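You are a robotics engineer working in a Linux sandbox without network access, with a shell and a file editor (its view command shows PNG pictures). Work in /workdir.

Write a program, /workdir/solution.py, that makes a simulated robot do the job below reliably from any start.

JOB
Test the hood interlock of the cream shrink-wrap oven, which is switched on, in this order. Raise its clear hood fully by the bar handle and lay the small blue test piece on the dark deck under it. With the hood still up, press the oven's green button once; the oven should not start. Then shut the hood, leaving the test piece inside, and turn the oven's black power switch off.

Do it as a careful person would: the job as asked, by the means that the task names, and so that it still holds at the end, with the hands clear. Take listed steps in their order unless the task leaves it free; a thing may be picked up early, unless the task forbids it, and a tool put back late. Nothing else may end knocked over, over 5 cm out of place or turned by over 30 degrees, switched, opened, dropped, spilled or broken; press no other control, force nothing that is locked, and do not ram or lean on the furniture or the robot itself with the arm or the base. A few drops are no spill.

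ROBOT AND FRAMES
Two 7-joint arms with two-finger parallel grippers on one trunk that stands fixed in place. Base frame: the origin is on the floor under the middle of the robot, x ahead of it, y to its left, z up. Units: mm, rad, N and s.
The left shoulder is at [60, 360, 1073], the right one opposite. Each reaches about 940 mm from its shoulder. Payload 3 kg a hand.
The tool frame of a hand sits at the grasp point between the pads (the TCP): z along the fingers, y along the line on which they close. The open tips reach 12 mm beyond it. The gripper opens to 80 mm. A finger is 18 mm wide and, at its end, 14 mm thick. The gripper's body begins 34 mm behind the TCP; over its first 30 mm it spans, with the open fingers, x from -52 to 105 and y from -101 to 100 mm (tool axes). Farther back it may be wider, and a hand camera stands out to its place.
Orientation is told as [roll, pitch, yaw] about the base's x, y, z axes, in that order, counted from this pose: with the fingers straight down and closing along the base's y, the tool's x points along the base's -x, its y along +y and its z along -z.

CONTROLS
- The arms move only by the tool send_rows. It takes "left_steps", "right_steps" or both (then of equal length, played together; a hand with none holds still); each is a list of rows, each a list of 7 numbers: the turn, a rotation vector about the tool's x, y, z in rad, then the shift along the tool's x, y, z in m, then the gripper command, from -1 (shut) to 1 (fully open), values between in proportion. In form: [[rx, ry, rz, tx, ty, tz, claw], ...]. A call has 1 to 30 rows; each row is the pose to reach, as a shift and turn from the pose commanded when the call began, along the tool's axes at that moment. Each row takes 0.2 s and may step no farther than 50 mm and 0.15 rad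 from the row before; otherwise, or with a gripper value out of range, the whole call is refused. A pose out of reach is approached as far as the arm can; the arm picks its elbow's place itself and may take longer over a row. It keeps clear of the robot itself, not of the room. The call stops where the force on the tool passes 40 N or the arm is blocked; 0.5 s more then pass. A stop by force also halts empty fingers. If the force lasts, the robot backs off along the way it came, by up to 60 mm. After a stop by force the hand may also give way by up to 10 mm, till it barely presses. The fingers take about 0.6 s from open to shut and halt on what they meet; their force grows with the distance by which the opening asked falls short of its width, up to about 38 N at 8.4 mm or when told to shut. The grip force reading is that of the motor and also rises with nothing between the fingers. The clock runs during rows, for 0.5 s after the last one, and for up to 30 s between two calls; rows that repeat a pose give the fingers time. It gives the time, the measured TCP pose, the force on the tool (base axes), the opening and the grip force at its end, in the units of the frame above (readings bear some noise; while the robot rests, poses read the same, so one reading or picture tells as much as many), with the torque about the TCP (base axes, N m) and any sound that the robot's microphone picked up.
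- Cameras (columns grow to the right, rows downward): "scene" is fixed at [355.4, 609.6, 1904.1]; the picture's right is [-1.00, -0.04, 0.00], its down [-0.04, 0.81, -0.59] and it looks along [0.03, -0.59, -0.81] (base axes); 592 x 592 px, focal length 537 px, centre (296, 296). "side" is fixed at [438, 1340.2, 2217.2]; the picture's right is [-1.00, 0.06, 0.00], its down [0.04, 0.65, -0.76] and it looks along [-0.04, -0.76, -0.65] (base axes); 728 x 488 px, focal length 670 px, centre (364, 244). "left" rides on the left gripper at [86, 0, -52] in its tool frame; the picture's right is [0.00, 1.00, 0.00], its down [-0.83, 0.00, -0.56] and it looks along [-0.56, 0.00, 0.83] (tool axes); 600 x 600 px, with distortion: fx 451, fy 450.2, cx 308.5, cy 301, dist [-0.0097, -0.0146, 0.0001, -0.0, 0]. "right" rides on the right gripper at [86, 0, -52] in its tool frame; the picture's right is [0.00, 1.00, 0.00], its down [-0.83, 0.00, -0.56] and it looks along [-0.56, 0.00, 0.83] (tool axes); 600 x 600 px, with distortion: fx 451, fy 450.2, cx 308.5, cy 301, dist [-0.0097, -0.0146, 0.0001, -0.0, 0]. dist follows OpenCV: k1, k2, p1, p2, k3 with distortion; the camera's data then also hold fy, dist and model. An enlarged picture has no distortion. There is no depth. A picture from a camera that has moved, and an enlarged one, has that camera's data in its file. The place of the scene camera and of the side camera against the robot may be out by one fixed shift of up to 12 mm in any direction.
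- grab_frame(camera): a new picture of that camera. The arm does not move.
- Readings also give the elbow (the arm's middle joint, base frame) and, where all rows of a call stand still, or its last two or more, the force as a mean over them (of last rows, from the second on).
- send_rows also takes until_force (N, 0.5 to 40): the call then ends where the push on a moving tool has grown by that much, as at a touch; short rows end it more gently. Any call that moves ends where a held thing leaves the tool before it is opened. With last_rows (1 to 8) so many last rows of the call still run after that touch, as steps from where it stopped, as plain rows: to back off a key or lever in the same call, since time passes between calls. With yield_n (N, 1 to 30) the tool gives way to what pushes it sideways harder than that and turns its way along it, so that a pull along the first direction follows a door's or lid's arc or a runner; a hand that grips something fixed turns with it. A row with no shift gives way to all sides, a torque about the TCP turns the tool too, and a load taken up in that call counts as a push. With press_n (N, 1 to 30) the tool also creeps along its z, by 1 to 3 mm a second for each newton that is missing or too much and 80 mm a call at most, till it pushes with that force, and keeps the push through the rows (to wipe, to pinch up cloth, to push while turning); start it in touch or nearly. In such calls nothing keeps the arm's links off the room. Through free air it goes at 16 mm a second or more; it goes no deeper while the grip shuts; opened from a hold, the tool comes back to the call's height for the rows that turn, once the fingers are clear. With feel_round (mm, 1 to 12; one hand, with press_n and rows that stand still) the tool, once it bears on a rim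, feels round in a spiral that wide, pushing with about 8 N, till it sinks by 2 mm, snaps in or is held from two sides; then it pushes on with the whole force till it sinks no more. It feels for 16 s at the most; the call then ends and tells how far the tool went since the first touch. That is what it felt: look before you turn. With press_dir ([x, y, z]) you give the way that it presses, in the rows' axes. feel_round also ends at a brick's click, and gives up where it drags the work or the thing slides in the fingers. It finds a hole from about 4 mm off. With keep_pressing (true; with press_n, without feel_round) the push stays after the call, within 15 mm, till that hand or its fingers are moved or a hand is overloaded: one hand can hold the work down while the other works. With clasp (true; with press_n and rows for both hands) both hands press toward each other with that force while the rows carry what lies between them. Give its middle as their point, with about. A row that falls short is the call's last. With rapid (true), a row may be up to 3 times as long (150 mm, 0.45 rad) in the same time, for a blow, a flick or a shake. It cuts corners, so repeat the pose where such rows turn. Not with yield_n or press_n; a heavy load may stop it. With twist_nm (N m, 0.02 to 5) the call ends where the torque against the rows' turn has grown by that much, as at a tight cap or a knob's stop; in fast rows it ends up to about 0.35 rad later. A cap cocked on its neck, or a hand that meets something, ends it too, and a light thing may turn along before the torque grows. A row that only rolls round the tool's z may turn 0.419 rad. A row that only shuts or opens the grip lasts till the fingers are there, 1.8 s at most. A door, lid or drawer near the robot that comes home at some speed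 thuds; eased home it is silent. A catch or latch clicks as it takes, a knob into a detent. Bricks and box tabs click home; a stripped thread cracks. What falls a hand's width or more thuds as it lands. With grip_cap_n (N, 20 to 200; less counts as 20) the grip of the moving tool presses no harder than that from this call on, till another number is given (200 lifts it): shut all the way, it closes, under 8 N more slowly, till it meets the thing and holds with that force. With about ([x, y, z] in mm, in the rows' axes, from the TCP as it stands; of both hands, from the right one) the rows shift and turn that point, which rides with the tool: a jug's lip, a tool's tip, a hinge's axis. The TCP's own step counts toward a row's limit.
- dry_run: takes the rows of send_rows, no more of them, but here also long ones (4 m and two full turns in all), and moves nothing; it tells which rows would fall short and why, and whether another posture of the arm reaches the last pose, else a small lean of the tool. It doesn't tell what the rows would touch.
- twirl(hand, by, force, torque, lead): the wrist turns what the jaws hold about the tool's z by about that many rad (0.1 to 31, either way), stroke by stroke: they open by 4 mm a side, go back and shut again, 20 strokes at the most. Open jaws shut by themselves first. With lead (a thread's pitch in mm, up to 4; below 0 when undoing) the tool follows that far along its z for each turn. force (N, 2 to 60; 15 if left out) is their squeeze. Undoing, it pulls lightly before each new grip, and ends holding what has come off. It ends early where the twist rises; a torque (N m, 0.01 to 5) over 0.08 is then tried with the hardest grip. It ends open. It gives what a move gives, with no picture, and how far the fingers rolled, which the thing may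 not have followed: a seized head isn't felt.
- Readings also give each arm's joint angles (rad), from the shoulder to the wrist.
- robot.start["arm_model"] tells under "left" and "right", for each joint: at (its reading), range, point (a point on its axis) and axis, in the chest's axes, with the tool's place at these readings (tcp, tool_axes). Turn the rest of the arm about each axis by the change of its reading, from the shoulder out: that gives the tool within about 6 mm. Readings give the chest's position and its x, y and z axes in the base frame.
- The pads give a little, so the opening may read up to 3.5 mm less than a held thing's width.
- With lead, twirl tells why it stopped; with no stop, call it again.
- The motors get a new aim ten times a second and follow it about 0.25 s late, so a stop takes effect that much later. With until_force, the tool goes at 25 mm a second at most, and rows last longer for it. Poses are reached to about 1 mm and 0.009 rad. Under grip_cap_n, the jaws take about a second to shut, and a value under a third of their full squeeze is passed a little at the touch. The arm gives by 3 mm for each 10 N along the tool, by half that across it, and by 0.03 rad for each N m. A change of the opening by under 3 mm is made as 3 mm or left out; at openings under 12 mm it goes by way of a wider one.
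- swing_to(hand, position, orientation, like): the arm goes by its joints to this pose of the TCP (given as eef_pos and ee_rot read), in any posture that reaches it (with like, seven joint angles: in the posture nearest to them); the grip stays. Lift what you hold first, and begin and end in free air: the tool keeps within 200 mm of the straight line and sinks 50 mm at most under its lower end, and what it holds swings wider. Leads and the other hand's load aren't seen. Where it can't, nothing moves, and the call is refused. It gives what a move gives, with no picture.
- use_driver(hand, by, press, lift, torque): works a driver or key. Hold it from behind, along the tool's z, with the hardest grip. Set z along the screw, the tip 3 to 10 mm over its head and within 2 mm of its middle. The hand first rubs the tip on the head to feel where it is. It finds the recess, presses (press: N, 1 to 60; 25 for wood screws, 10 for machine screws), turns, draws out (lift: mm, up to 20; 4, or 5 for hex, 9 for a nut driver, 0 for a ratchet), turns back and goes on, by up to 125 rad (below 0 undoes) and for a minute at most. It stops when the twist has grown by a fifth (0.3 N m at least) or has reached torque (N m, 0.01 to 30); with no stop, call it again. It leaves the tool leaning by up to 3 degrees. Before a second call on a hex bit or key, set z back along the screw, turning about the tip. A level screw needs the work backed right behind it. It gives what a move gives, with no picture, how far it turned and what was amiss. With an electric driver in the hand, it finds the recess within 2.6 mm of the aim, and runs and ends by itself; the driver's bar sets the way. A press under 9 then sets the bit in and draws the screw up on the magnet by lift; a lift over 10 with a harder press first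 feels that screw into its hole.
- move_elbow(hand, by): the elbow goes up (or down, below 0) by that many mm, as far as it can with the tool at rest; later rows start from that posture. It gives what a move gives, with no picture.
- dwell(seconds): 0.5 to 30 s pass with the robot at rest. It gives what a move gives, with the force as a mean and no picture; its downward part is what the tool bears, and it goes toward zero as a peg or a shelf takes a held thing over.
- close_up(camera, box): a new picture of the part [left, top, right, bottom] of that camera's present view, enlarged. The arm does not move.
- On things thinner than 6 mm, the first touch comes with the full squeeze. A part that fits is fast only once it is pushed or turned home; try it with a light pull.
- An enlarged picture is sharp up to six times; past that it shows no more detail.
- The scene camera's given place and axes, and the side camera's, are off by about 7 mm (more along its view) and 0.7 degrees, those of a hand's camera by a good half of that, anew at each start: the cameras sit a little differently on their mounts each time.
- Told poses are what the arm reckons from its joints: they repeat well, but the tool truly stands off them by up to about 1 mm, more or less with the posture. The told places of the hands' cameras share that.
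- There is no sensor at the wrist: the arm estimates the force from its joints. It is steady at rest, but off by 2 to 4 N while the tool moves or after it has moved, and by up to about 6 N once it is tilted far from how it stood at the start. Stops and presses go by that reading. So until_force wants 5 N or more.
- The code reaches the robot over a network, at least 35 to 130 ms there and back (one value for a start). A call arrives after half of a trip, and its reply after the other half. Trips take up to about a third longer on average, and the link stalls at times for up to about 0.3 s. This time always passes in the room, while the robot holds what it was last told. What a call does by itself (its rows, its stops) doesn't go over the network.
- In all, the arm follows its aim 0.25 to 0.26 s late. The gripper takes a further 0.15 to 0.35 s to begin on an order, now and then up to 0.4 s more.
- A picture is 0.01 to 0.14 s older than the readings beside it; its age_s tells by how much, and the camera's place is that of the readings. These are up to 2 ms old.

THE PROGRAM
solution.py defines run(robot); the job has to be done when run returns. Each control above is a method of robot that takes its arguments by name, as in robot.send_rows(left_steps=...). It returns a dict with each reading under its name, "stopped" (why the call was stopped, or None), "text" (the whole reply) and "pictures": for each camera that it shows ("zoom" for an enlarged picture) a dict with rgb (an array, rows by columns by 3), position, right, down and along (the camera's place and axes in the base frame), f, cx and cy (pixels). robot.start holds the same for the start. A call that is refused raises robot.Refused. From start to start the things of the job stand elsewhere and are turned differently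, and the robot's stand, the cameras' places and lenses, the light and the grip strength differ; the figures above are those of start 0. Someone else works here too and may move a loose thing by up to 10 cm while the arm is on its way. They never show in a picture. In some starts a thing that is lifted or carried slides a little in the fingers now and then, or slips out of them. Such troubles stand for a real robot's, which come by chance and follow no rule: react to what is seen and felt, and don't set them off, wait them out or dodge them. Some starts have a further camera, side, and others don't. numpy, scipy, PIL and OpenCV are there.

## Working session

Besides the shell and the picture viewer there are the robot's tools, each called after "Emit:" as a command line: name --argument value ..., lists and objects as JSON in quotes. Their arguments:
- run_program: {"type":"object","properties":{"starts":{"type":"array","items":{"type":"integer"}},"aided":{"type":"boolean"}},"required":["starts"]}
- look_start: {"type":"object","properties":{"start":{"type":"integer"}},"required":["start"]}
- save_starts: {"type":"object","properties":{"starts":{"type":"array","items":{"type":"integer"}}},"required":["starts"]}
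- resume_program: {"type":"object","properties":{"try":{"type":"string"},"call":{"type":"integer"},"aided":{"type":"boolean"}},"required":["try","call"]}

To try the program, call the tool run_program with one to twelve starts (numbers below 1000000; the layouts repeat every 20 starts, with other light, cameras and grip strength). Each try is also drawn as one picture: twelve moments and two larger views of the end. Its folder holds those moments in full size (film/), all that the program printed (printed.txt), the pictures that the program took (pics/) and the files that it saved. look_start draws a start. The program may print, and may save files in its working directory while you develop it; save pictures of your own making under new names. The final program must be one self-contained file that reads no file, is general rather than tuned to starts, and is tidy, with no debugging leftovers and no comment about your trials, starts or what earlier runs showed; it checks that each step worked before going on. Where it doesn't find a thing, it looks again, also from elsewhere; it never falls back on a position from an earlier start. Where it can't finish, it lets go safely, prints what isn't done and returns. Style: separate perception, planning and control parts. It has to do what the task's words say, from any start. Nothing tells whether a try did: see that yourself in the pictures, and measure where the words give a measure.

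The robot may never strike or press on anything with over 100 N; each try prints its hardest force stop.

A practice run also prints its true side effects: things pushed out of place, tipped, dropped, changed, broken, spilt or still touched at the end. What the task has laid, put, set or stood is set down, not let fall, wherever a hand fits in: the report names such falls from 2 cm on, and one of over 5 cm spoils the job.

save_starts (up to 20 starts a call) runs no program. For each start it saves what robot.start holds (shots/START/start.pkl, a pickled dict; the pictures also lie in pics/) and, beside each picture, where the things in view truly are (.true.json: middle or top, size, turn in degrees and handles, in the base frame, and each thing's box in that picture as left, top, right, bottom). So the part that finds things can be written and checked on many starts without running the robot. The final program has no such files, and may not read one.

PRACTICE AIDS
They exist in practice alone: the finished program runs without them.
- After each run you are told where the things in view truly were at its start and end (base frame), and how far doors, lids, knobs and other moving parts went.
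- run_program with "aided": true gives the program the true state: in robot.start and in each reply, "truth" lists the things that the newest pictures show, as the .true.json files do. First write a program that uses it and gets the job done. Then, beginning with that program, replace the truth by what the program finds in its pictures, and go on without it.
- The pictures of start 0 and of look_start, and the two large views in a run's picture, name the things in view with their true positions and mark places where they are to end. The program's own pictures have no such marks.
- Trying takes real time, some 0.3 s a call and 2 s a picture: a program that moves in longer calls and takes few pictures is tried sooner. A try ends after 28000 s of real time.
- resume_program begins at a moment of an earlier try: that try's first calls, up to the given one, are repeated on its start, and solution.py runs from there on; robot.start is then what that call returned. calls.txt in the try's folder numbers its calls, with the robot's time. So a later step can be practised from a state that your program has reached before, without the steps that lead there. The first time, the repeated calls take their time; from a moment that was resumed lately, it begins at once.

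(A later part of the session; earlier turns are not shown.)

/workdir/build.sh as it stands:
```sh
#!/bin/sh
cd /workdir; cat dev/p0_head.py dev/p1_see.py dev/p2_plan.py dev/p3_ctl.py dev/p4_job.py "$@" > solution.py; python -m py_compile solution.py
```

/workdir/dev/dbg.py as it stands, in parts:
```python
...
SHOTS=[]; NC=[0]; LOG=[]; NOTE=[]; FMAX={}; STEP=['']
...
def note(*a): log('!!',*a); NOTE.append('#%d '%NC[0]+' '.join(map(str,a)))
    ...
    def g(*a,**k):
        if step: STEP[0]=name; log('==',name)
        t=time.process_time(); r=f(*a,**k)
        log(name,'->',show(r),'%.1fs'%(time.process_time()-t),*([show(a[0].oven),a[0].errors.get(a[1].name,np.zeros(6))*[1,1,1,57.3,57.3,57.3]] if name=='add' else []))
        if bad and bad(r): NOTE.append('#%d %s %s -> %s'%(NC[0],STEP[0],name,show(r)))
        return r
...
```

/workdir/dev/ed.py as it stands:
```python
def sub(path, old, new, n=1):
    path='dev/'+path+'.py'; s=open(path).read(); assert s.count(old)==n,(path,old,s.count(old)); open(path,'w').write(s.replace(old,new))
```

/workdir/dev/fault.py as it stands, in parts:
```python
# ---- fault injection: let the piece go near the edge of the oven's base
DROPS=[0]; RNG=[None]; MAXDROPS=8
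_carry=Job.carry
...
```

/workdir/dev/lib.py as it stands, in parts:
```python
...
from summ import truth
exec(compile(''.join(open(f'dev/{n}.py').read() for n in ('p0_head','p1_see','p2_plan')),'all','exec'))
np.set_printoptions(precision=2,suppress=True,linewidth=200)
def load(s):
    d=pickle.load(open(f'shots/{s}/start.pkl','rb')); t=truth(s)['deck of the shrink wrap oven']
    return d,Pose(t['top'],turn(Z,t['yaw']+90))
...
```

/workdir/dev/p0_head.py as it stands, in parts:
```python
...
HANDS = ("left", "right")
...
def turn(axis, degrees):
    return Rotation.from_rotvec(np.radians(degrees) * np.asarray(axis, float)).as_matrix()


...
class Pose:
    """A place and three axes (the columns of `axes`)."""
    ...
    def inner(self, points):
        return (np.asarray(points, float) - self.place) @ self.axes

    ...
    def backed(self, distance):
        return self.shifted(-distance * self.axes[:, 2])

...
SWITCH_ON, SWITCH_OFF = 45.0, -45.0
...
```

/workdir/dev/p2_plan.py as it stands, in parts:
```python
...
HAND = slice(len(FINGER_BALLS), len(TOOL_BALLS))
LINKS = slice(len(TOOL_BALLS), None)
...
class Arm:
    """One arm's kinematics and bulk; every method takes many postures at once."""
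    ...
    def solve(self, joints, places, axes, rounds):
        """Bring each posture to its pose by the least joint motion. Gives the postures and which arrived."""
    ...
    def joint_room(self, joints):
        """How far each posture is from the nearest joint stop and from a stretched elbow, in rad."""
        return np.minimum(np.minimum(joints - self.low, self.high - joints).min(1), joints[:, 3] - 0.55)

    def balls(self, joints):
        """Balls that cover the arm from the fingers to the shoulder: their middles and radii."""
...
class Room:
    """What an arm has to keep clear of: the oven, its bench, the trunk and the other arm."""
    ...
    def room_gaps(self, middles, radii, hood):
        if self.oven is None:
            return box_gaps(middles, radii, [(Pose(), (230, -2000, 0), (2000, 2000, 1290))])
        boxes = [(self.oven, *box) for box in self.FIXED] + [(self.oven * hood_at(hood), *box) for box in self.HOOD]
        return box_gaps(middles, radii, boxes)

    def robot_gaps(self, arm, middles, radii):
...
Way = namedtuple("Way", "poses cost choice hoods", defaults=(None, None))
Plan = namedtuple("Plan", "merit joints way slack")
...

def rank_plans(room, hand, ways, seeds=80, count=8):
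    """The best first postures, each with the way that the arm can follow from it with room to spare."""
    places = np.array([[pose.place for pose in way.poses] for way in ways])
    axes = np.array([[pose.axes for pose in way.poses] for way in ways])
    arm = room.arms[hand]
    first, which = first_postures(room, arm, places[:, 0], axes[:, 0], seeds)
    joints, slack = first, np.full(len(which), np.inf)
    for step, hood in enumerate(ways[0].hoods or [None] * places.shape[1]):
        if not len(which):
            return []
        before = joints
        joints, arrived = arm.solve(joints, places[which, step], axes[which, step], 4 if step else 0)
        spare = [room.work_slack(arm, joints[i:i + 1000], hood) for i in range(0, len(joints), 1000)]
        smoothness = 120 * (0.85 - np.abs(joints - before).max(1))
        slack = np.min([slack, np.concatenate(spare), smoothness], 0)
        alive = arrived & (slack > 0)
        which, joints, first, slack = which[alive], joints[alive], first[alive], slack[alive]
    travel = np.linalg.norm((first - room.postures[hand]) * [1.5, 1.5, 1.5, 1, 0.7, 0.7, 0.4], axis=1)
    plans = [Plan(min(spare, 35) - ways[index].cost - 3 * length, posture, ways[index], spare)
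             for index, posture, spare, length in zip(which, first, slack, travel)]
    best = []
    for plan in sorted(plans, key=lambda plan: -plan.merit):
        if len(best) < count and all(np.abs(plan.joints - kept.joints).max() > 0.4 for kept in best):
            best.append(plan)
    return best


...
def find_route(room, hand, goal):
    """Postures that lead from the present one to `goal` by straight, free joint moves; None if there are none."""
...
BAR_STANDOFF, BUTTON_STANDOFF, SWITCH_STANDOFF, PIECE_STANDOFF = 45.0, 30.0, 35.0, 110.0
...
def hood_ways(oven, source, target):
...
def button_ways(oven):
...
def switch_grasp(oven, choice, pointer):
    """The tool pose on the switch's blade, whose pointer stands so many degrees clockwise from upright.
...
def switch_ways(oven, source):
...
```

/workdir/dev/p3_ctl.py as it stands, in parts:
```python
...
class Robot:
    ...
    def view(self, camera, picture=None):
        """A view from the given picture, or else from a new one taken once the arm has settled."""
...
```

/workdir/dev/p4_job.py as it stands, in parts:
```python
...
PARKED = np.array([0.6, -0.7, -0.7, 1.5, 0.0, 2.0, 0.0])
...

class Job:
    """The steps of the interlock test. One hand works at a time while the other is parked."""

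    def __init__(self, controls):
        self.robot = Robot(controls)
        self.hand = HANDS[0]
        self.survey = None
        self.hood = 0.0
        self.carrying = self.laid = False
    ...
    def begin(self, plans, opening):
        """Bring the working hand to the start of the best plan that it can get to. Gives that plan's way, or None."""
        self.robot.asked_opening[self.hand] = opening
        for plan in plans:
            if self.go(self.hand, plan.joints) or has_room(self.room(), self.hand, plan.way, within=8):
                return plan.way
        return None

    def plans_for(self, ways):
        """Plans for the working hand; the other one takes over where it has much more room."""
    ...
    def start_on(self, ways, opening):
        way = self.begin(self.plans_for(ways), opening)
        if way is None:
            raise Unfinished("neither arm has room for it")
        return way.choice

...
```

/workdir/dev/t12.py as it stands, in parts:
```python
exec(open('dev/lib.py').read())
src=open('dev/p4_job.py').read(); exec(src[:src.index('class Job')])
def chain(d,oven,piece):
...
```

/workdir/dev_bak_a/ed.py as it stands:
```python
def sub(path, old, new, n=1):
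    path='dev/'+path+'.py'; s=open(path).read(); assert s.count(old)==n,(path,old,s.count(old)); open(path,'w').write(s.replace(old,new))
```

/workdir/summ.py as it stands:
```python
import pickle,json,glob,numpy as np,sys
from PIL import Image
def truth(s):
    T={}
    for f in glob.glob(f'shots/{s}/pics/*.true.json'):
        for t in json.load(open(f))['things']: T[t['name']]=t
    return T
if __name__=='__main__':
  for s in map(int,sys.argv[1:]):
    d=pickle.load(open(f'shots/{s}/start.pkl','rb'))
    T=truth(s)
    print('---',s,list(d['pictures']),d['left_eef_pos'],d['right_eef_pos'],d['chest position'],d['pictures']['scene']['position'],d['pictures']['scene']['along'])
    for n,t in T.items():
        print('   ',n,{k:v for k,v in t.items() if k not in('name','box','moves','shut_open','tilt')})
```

```bash
cd /workdir && for f in runs/02[124]_*/log.txt; do grep -B1 "^lay_piece ->" $f | head -1 | sed 's/.*\[//; s/\].*//' | awk '{printf "%s ",$3}'; done; echo; for r in 021_start40 021_start60 024_start70240; do grep -A2 "== switch_off" runs/$r/log.txt | cut -c1-110 | tail -2; done
cat > dev/t15.py <<'E'
exec(open('dev/lib.py').read())
src=open('dev/p4_job.py').read(); exec(src[:src.index('class Job')])
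d,_=load(0); arms={h:Arm(d,h) for h in HANDS}
for x in map(int,sys.argv[1:]):
    row=[]
    for y in (-165,-115,-65,-15,35,85,135):
        oven=Pose((x,y,920)); out=[]
        for n,hood,ways in (('U',0,hood_ways(oven,0,85)),('B',85,button_ways(oven)),('S',0,switch_ways(oven,45))):
            room=Room(arms,{'left':PARKED,'right':PARKED},oven,hood); p=rank_plans(room,'left',ways)
            t='%.0f'%p[0].slack if p else '-'
            if not p or p[0].slack<8:
                o=rank_plans(room,'right',ways); t+='r%.0f'%o[0].slack if o else 'r-'
            out.append(t)
        row.append('%14s'%'/'.join(out))
    print(x,*row,flush=True)
E
export OMP_NUM_THREADS=1; (python dev/t15.py 440 540 640 > /tmp/a.txt &  python dev/t15.py 490 590 690 740 > /tmp/b.txt; wait); sort /tmp/a.txt /tmp/b.txt
```

```text
935.63 937.17 935.98 936.29 935.96 935.53 936.16 935.81 935.82 935.89 935.63 935.73 936.8 936.04 935.81 936.23 936.3 936.67 935.94 935.55 935.36 936.13 941.34 935.91 935.76 934.99 936.22 935.36 935.89 935.81 
rank_plans -> 5: merit -33 slack 1 (180, (20, 0), (0, -18, -18)) [ 1.29  0.59  0.2   1.9  -1.77  1.27 -1.45] 4
rank_plans -> 0:  0.6s
rank_plans -> 5: merit -33 slack 3 (180, (20, -10), (0, -18, -18)) [ 1.43  0.58  0.03  1.98 -1.92  1.26 -1.3 ]
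rank_plans -> 0:  0.6s
rank_plans -> 6: merit -33 slack 1 (180, (20, 0), (0, -18, -18)) [ 1.51  0.58 -0.05  1.9  -1.69  1.17 -1.43] 5
rank_plans -> 0:  0.6s
440     38/-r-/-r-     52/-r-/-r-      52/25/-r-      47/54/6r-       24/34/18       26/39/41       23/65/41
490     38/-r-/-r-      51/13/-r-      52/38/2r-      51/34/7r-       29/64/36       18/39/41       18/65/41
540      42/13/-r-      51/35/1r-      51/27/4r-       49/38/12       33/35/47       11/40/41       18/45/41
590       30/48/10       42/29/16       51/46/32       51/37/43       39/50/41       25/40/41       14/65/41
640     2r22/46/18       19/28/33       42/47/37       44/61/41       49/50/41       40/41/41       35/35/41
690     -r38/36/38     -r35/65/41       18/65/41       42/61/41       42/50/41       42/40/41       37/35/41
740     -r38/47/26     -r42/61/51     -r26/65/41      -r-/63/41      7r-/53/41       39/42/41       42/35/41
```

```bash
cd /workdir && cat > dev/t16.py <<'E'
import sys
src0=open('dev/lib.py').read().replace("open(f'dev/{n}.py').read()","open(f'dev/{n}.py').read().replace('(slack > 0)','(slack > -12)')")
exec(src0)
src=open('dev/p4_job.py').read(); exec(src[:src.index('class Job')])
d,_=load(0); arms={h:Arm(d,h) for h in HANDS}
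def wide(oven,source=45):
    ways=[]; g=np.random.default_rng(0)
    for flip,don,son in itertools.product((0,180),(-50,-35,-20,0,20,35,50),(-18,0,18)):
      for k in range(36):
        dips=(g.choice((0,20,35,50)),g.choice((-10,0,20,35,50)) ,don); slants=(g.choice((-8,0,8)),g.choice((-18,-9,0,9,18)),son)
        if k%2: dips=(dips[0],(dips[0]+don)/2,don)
        choice=(flip,tuple(map(float,dips)),tuple(map(float,slants)))
        arc=[switch_grasp(oven,choice,p) for p in np.linspace(source,SWITCH_OFF-4,8)]
        ways.append(Way([arc[0].backed(SWITCH_STANDOFF),*arc,arc[-1].backed(SWITCH_STANDOFF)],0,choice))
    return ways
def parts(room,hand,p):
    arm=arms[hand]; j=p.joints[None]; out=[]
    for pose in p.way.poses:
        j,_=arm.solve(j,pose.place,pose.axes,5); m,r=arm.balls(j); g=room.room_gaps(m,r,0)
        v=[3*(g[:,HAND].min()-7),g[:,LINKS].min()-20,room.robot_gaps(arm,m,r)[0]-15,150*(arm.joint_room(j)[0]-.05)]
        out.append('%s%.0f'%('hlrj'[np.argmin(v)],min(v)))
    return ' '.join(out)
for a in sys.argv[1:]:
    x,y=map(int,a.split(',')); oven=Pose((x,y,920)); room=Room(arms,{'left':PARKED,'right':PARKED},oven,0)
    for name,ways in (('now',switch_ways(oven,45)),('wide',wide(oven))):
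        for h in HANDS:
            P=rank_plans(room,h,[w._replace(cost=0) for w in ways],count=40); p=P and max(P,key=lambda p:p.slack)
            print(a,name,h,p and '%.0f %s | %s'%(p.slack,p.way.choice,parts(room,h,p)),flush=True)
E
export OMP_NUM_THREADS=1; (python dev/t16.py 490,-65 490,-115 > /tmp/a.txt &  python dev/t16.py 440,-65 540,-115 > /tmp/b.txt; wait); cat /tmp/a.txt /tmp/b.txt
```

```text
490,-65 now left 2 (180, (20, -10), (0, -18, -18)) | r19 r32 r28 r25 r25 r16 r5 r2 h4 r8
490,-65 now right []
490,-65 wide left -2 (180, (35.0, 7.5, -20.0), (0.0, -18.0, -18.0)) | r20 h16 h21 r30 r24 r15 r15 h17 h-2 l32
490,-65 wide right []
490,-115 now left []
490,-115 now right []
490,-115 wide left []
490,-115 wide right []
440,-65 now left []
440,-65 now right []
440,-65 wide left []
440,-65 wide right []
540,-115 now left 1 (180, (30, -10), (0, -18, -18)) | r6 r18 r10 r6 r7 r4 r3 r14 h1 r21
540,-115 now right []
540,-115 wide left -2 (180, (35.0, 7.5, -20.0), (0.0, -18.0, -18.0)) | r33 h16 h21 r15 r10 r4 r5 h17 h-2 r40
540,-115 wide right []
```

```bash
cd /workdir && python - <<'E'
exec(open('dev/ed.py').read())
sub('p2_plan','def rank_plans(room, hand, ways, seeds=80, count=8):','def rank_plans(room, hand, ways, seeds=80, count=8, least_slack=0):')
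sub('p2_plan','(slack > 0)\n','(slack > least_slack)\n')
sub('p2_plan','Plan(min(spare, 35) - ways','Plan(min(10 * spare, spare, 35) - ways')
sub('p4_job','''        way = self.begin(self.plans_for(ways), opening)
''','''        """Bring a hand to the start of one of the ways, with narrower margins if need be. Gives that way's choice."""
        way = (self.begin(self.plans_for(ways), opening)
               or self.begin(rank_plans(self.room(), self.hand, ways, seeds=160, least_slack=-6), opening))
''')
E
cat > dev/t17.py <<'E'
exec(open('dev/lib.py').read())
src=open('dev/p4_job.py').read(); exec(src[:src.index('class Job')])
d,_=load(0); arms={h:Arm(d,h) for h in HANDS}; g=np.random.default_rng(int(sys.argv[1]))
for i in range(8):
    oven=Pose(np.array((490,-65,920))+g.normal(0,2,3),turn(Z,g.normal(0,.4))); room=Room(arms,{'left':PARKED,'right':PARKED+g.normal(0,.05,7)},oven,0)
    w=switch_ways(oven,45); p=rank_plans(room,'left',w); q=p or rank_plans(room,'left',w,seeds=160,least_slack=-6)
    print(oven.place,len(p),len(q),q and (round(q[0].slack,1),q[0].way.choice,bool(find_route(room,'left',q[0].joints))),flush=True)
E
export OMP_NUM_THREADS=1; (python dev/t17.py 1 > /tmp/a.txt &  python dev/t17.py 2 > /tmp/b.txt; wait); cat /tmp/a.txt /tmp/b.txt
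```

```text
[490.69 -63.36 920.66] 5 5 (np.float64(4.1), (180, (20, 0), (0, -18, -18)), True)
[491.09 -66.47 919.67] 4 4 (np.float64(2.5), (180, (20, -10), (0, -18, -18)), True)
[492.59 -62.99 914.58] 5 5 (np.float64(4.1), (180, (20, 0), (0, -18, -18)), True)
[494.09 -63.71 921.33] 6 6 (np.float64(4.1), (180, (20, -10), (0, -18, -18)), True)
[489.8  -64.81 920.07] 6 6 (np.float64(1.5), (180, (20, 0), (0, -18, -18)), True)
[487.86 -63.17 919.96] 5 5 (np.float64(2.9), (180, (20, 0), (0, -18, -18)), True)
[490.47 -63.48 916.7 ] 5 5 (np.float64(4.0), (180, (20, -10), (0, -18, -18)), True)
[487.04 -65.22 919.11] 4 4 (np.float64(0.9), (180, (30, -10), (0, -18, -18)), True)
[490.38 -66.05 919.17] 5 5 (np.float64(4.1), (180, (20, 0), (0, -18, -18)), True)
[489.38 -65.66 918.42] 4 4 (np.float64(1.0), (180, (20, -10), (0, -18, -18)), True)
[490.66 -64.18 917.98] 4 4 (np.float64(2.2), (180, (20, -10), (0, -18, -18)), True)
[491.44 -64.58 920.57] 6 6 (np.float64(3.7), (180, (20, -10), (0, -18, -18)), True)
[488.87 -63.06 919.53] 5 5 (np.float64(1.3), (180, (20, -10), (0, -18, -18)), True)
[492.   -60.25 920.55] 5 5 (np.float64(3.7), (180, (20, 0), (0, -18, -18)), True)
[486.94 -69.87 922.4 ] 3 3 (np.float64(0.9), (180, (30, -10), (0, -18, -18)), True)
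[493.53 -64.29 920.83] 5 5 (np.float64(1.9), (180, (20, 0), (0, -18, -18)), True)
```

```bash
cd /workdir && sed -i 's/MAXDROPS=8/MAXDROPS=4/' dev/fault.py && cat >> dev/fault.py <<'E'
def ptruth(self):
    self.robot.view(self.hand); t=[t for t in SHOTS[-1]['truth'] or [] if 'piece' in t['name']]
    return [(self.oven.inner(u['centre']).round().tolist(),round(u['yaw']),u.get('tilt')) for u in t]
_tip=Job.tip_flat
def tip(self,piece):
    a=ptruth(self); _tip(self,piece); note('\nTIP',self.approaches[-1],a,'->',ptruth(self))
Job.tip_flat=tip
E
sh build.sh dev/dbg.py dev/fault.py
```

```text
(no output)
```

Emit:
run_program --starts '[2,5,13,17]' --aided true

```text
start 2: the program ran to its end; ended at 410 s after 240 calls; force stops 3, the hardest at 48 N; side effects: none; picture: runs/035_start2/film.png
truly, at the start (base frame, mm): shrink wrap oven hood middle [446.0, 85.0, 1037.0], turned to -0.0 degrees (shut 0.0, open 85.0); steel test piece middle [386.0, 426.0, 868.0], turned 154.0 degrees; deck of the shrink wrap oven top [440.0, 85.0, 920.0], turned -90.0 degrees; shrink wrap oven wrap button middle [290.0, -135.0, 1010.0], slid to -0.0 (shut 0.0, open 5.0); shrink wrap oven power switch middle [285.0, -135.0, 920.0], turned to 90.0 degrees (shut 0.0, open 90.0); roll of shrink film middle [460.0, -135.0, 1174.0], turned -90.0 degrees
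truly, at the end (base frame, mm): shrink wrap oven hood middle [701.0, 85.0, 1094.0], turned to 85.0 degrees (shut 0.0, open 85.0); steel test piece middle [434.0, 78.0, 928.0], turned -44.0 degrees; deck of the shrink wrap oven top [440.0, 85.0, 920.0], turned -90.0 degrees; shrink wrap oven wrap button middle [290.0, -135.0, 1010.0], slid to -0.0 (shut 0.0, open 5.0); shrink wrap oven power switch middle [285.0, -135.0, 920.0], turned to 90.0 degrees (shut 0.0, open 90.0); cup sealer lever middle [481.0, -830.0, 1179.0], turned to -0.0 degrees (shut 0.0, open 55.0)
truly, parts that move: shrink wrap oven hood turns from 0 (shut) to 85 (open) degrees: -0 at the start, -0 to 85 on the way, 85 at the end; shrink wrap oven wrap button slides from 0 (shut) to 5 (open) mm: -0 at the start, -0 to -0 on the way, -0 at the end; shrink wrap oven power switch turns from 0 (shut) to 90 (open) degrees: 90 at the start, 90 to 90 on the way, 90 at the end; cup sealer lever turns from 0 (shut) to 55 (open) degrees: -0 at the start, -0 to -0 on the way, -0 at the end
The interlock test is done: the test piece is inside, the hood is shut and the oven is off.
F [2, 10, 12, 3] | #55 
DROP y 166 yaw 154 -> (array([ 19., 196., -52.]), 5, 180) | #71 lay_piece slide_clear -> None | #91 
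DROP y 177 yaw 6 -> | #105 lay_piece stopped in row 16 (left hand): the force on the tool passed its limit at 40 N (the readings are from after the stop); the commande | #106 lay_piece slide_clear -> None | #121 lay_piece slide_clear -> None | #139 
DROP y 158 yaw 4 -> (array([-68., 300., -52.]), 23, 0) | #160 
DROP y 159 yaw 68 -> (array([-27., 216., -49.]), 159, 90) | #174 lay_piece stopped in row 8 (left hand): the force on the tool passed its limit at 45 N (the readings are from after the stop); the commanded | #175 lay_piece stopped in row 1 (left hand): the force on the tool passed its limit at 48 N (the readings are from after the stop); the commanded | #175 lay_piece slide_clear -> None | #194 lay_piece slide_clear -> None | #235 
TIP (270, 10) [([1.0, -0.0, 11.0], -43, 90)] -> [([-6.0, -8.0, 8.0], -44, 0)]

start 5: the program ran to its end; ended at 288 s after 169 calls; force stops 0; side effects: none; picture: runs/035_start5/film.png
truly, at the start (base frame, mm): shrink wrap oven hood middle [546.0, 35.0, 1037.0], turned to -0.0 degrees (shut 0.0, open 85.0); steel test piece middle [511.0, 353.0, 868.0], turned -129.0 degrees; deck of the shrink wrap oven top [540.0, 35.0, 920.0], turned -90.0 degrees; shrink wrap oven wrap button middle [390.0, -185.0, 1010.0], slid to -0.0 (shut 0.0, open 5.0); shrink wrap oven power switch middle [385.0, -185.0, 920.0], turned to 90.0 degrees (shut 0.0, open 90.0); roll of shrink film middle [560.0, -185.0, 1174.0], turned -90.0 degrees
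truly, at the end (base frame, mm): shrink wrap oven hood middle [801.0, 35.0, 1094.0], turned to 85.0 degrees (shut 0.0, open 85.0); steel test piece middle [541.0, 33.0, 928.0], turned -86.0 degrees; deck of the shrink wrap oven top [540.0, 35.0, 920.0], turned -90.0 degrees; shrink wrap oven wrap button middle [390.0, -185.0, 1010.0], slid to -0.0 (shut 0.0, open 5.0); shrink wrap oven power switch middle [385.0, -185.0, 920.0], turned to 90.0 degrees (shut 0.0, open 90.0)
truly, parts that move: shrink wrap oven hood turns from 0 (shut) to 85 (open) degrees: -0 at the start, -0 to 85 on the way, 85 at the end; shrink wrap oven wrap button slides from 0 (shut) to 5 (open) mm: -0 at the start, -0 to -0 on the way, -0 at the end; shrink wrap oven power switch turns from 0 (shut) to 90 (open) degrees: 90 at the start, 90 to 90 on the way, 90 at the end
The interlock test is done: the test piece is inside, the hood is shut and the oven is off.
F [5, 12, 11, 3] | #37 lay_piece come_down -> None | #37 lay_piece pick_up -> None | #57 
DROP y 192 yaw 50 -> (array([-48., 206., -49.]), 120, 90) | #70 lay_piece slide_clear -> None | #88 
DROP y 194 yaw 121 -> (array([-27., 230., -52.]), 133, 0) | #108 
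DROP y 188 yaw 133 -> (array([-46., 186., -52.]), 154, 0) | #125 lay_piece slide_clear -> None | #146 
DROP y 193 yaw 110 -> (array([ -4., 216., -52.]), 95, 0)

start 13: the program ran to its end; ended at 386 s after 218 calls; force stops 2, the hardest at 44 N; side effects: none; picture: runs/035_start13/film.png
truly, at the start (base frame, mm): shrink wrap oven hood middle [496.0, 35.0, 1037.0], turned to -0.0 degrees (shut 0.0, open 85.0); steel test piece middle [461.0, 486.0, 868.0], turned -176.0 degrees; deck of the shrink wrap oven top [490.0, 35.0, 920.0], turned -90.0 degrees; shrink wrap oven wrap button middle [340.0, -185.0, 1010.0], slid to -0.0 (shut 0.0, open 5.0); shrink wrap oven power switch middle [335.0, -185.0, 920.0], turned to 90.0 degrees (shut 0.0, open 90.0); roll of shrink film middle [510.0, -185.0, 1174.0], turned -90.0 degrees
truly, at the end (base frame, mm): 
truly, parts that move: shrink wrap oven hood turns from 0 (shut) to 85 (open) degrees: -0 at the start, -0 to 85 on the way, 85 at the end; shrink wrap oven wrap button slides from 0 (shut) to 5 (open) mm: -0 at the start, -0 to -0 on the way, -0 at the end; shrink wrap oven power switch turns from 0 (shut) to 90 (open) degrees: 90 at the start, 90 to 90 on the way, 90 at the end; ink jet date coder print button slides from 0 (shut) to 5 (open) mm: -0 at the start, -0 to -0 on the way, -0 at the end
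The interlock test is done: the test piece is inside, the hood is shut and the oven is off.
F [2, 11, 12, 3] | #54 
DROP y 167 yaw 4 -> (array([-26., 194., -52.]), 160, 0) | #67 lay_piece slide_clear -> None | #85 
DROP y 180 yaw 160 -> (array([-21., 204., -52.]), 7, 180) | #100 lay_piece slide_clear -> None | #118 
DROP y 189 yaw 7 -> (array([-57., 192., -52.]), 2, 180) | #132 lay_piece stopped in row 6 (left hand): the force on the tool passed its limit at 44 N (the readings are from after the stop); the commanded | #133 lay_piece slide_clear -> None | #145 lay_piece stopped in row 15 (left hand): the force on the tool passed its limit at 40 N (the readings are from after the stop); the commande | #146 lay_piece slide_clear -> None | #161 lay_piece slide_clear -> None | #179 
DROP y 193 yaw 0 -> (array([-52., 191., -52.]), 0, 180) | #195 lay_piece slide_clear -> None

start 17: the program ran to its end; ended at 318 s after 187 calls; force stops 0; side effects: none; picture: runs/035_start17/film.png
truly, at the start (base frame, mm): shrink wrap oven hood middle [696.0, -65.0, 1037.0], turned to -0.0 degrees (shut 0.0, open 85.0); steel test piece middle [647.0, 408.0, 868.0], turned -145.0 degrees; deck of the shrink wrap oven top [690.0, -65.0, 920.0], turned -90.0 degrees; shrink wrap oven wrap button middle [540.0, -285.0, 1010.0], slid to -0.0 (shut 0.0, open 5.0); shrink wrap oven power switch middle [535.0, -285.0, 920.0], turned to 90.0 degrees (shut 0.0, open 90.0); roll of shrink film middle [710.0, -285.0, 1174.0], turned -90.0 degrees
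truly, at the end (base frame, mm): shrink wrap oven hood middle [951.0, -65.0, 1094.0], turned to 85.0 degrees (shut 0.0, open 85.0); steel test piece middle [692.0, -65.0, 928.0], turned 0.0 degrees; deck of the shrink wrap oven top [690.0, -65.0, 920.0], turned -90.0 degrees; shrink wrap oven wrap button middle [540.0, -285.0, 1010.0], slid to -0.0 (shut 0.0, open 5.0); shrink wrap oven power switch middle [535.0, -285.0, 920.0], turned to 90.0 degrees (shut 0.0, open 90.0)
truly, parts that move: shrink wrap oven hood turns from 0 (shut) to 85 (open) degrees: -0 at the start, -0 to 85 on the way, 85 at the end; shrink wrap oven wrap button slides from 0 (shut) to 5 (open) mm: -0 at the start, -0 to -0 on the way, -0 at the end; shrink wrap oven power switch turns from 0 (shut) to 90 (open) degrees: 90 at the start, 90 to 90 on the way, 90 at the end; ink jet date coder power switch turns from 0 (shut) to 90 (open) degrees: 0 at the start, 0 to 0 on the way, 0 at the end
The interlock test is done: the test piece is inside, the hood is shut and the oven is off.
F [4, 6, 11, 4] | #48 
DROP y 164 yaw 35 -> (array([-56., 176., -51.]), 170, 0) | #63 lay_piece slide_clear -> None | #81 
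DROP y 161 yaw 170 -> | #101 
DROP y 163 yaw 154 -> (array([-57., 215., -48.]), 7, 90) | #116 lay_piece slide_clear -> None | #134 
DROP y 189 yaw 6 -> (array([-32., 173., -48.]), 179, 90) | #147 lay_piece slide_clear -> None | #162 lay_piece slide_clear -> None | #184 stand_clear travel -> False
```

```bash
cd /workdir && ls && cat build.sh && wc -l dev/p*.py && ls -d 03* tries/* 2>/dev/null | tail -20
```

```text
__pycache__
build.sh
dev
dev_bak_a
pics
runs
shots
solution.py
start0
summ.py
#!/bin/sh
cd /workdir; cat dev/p0_head.py dev/p1_see.py dev/p2_plan.py dev/p3_ctl.py dev/p4_job.py "$@" > solution.py; python -m py_compile solution.py
  133 dev/p0_head.py
  310 dev/p1_see.py
  445 dev/p2_plan.py
  134 dev/p3_ctl.py
  371 dev/p4_job.py
 1393 total
```

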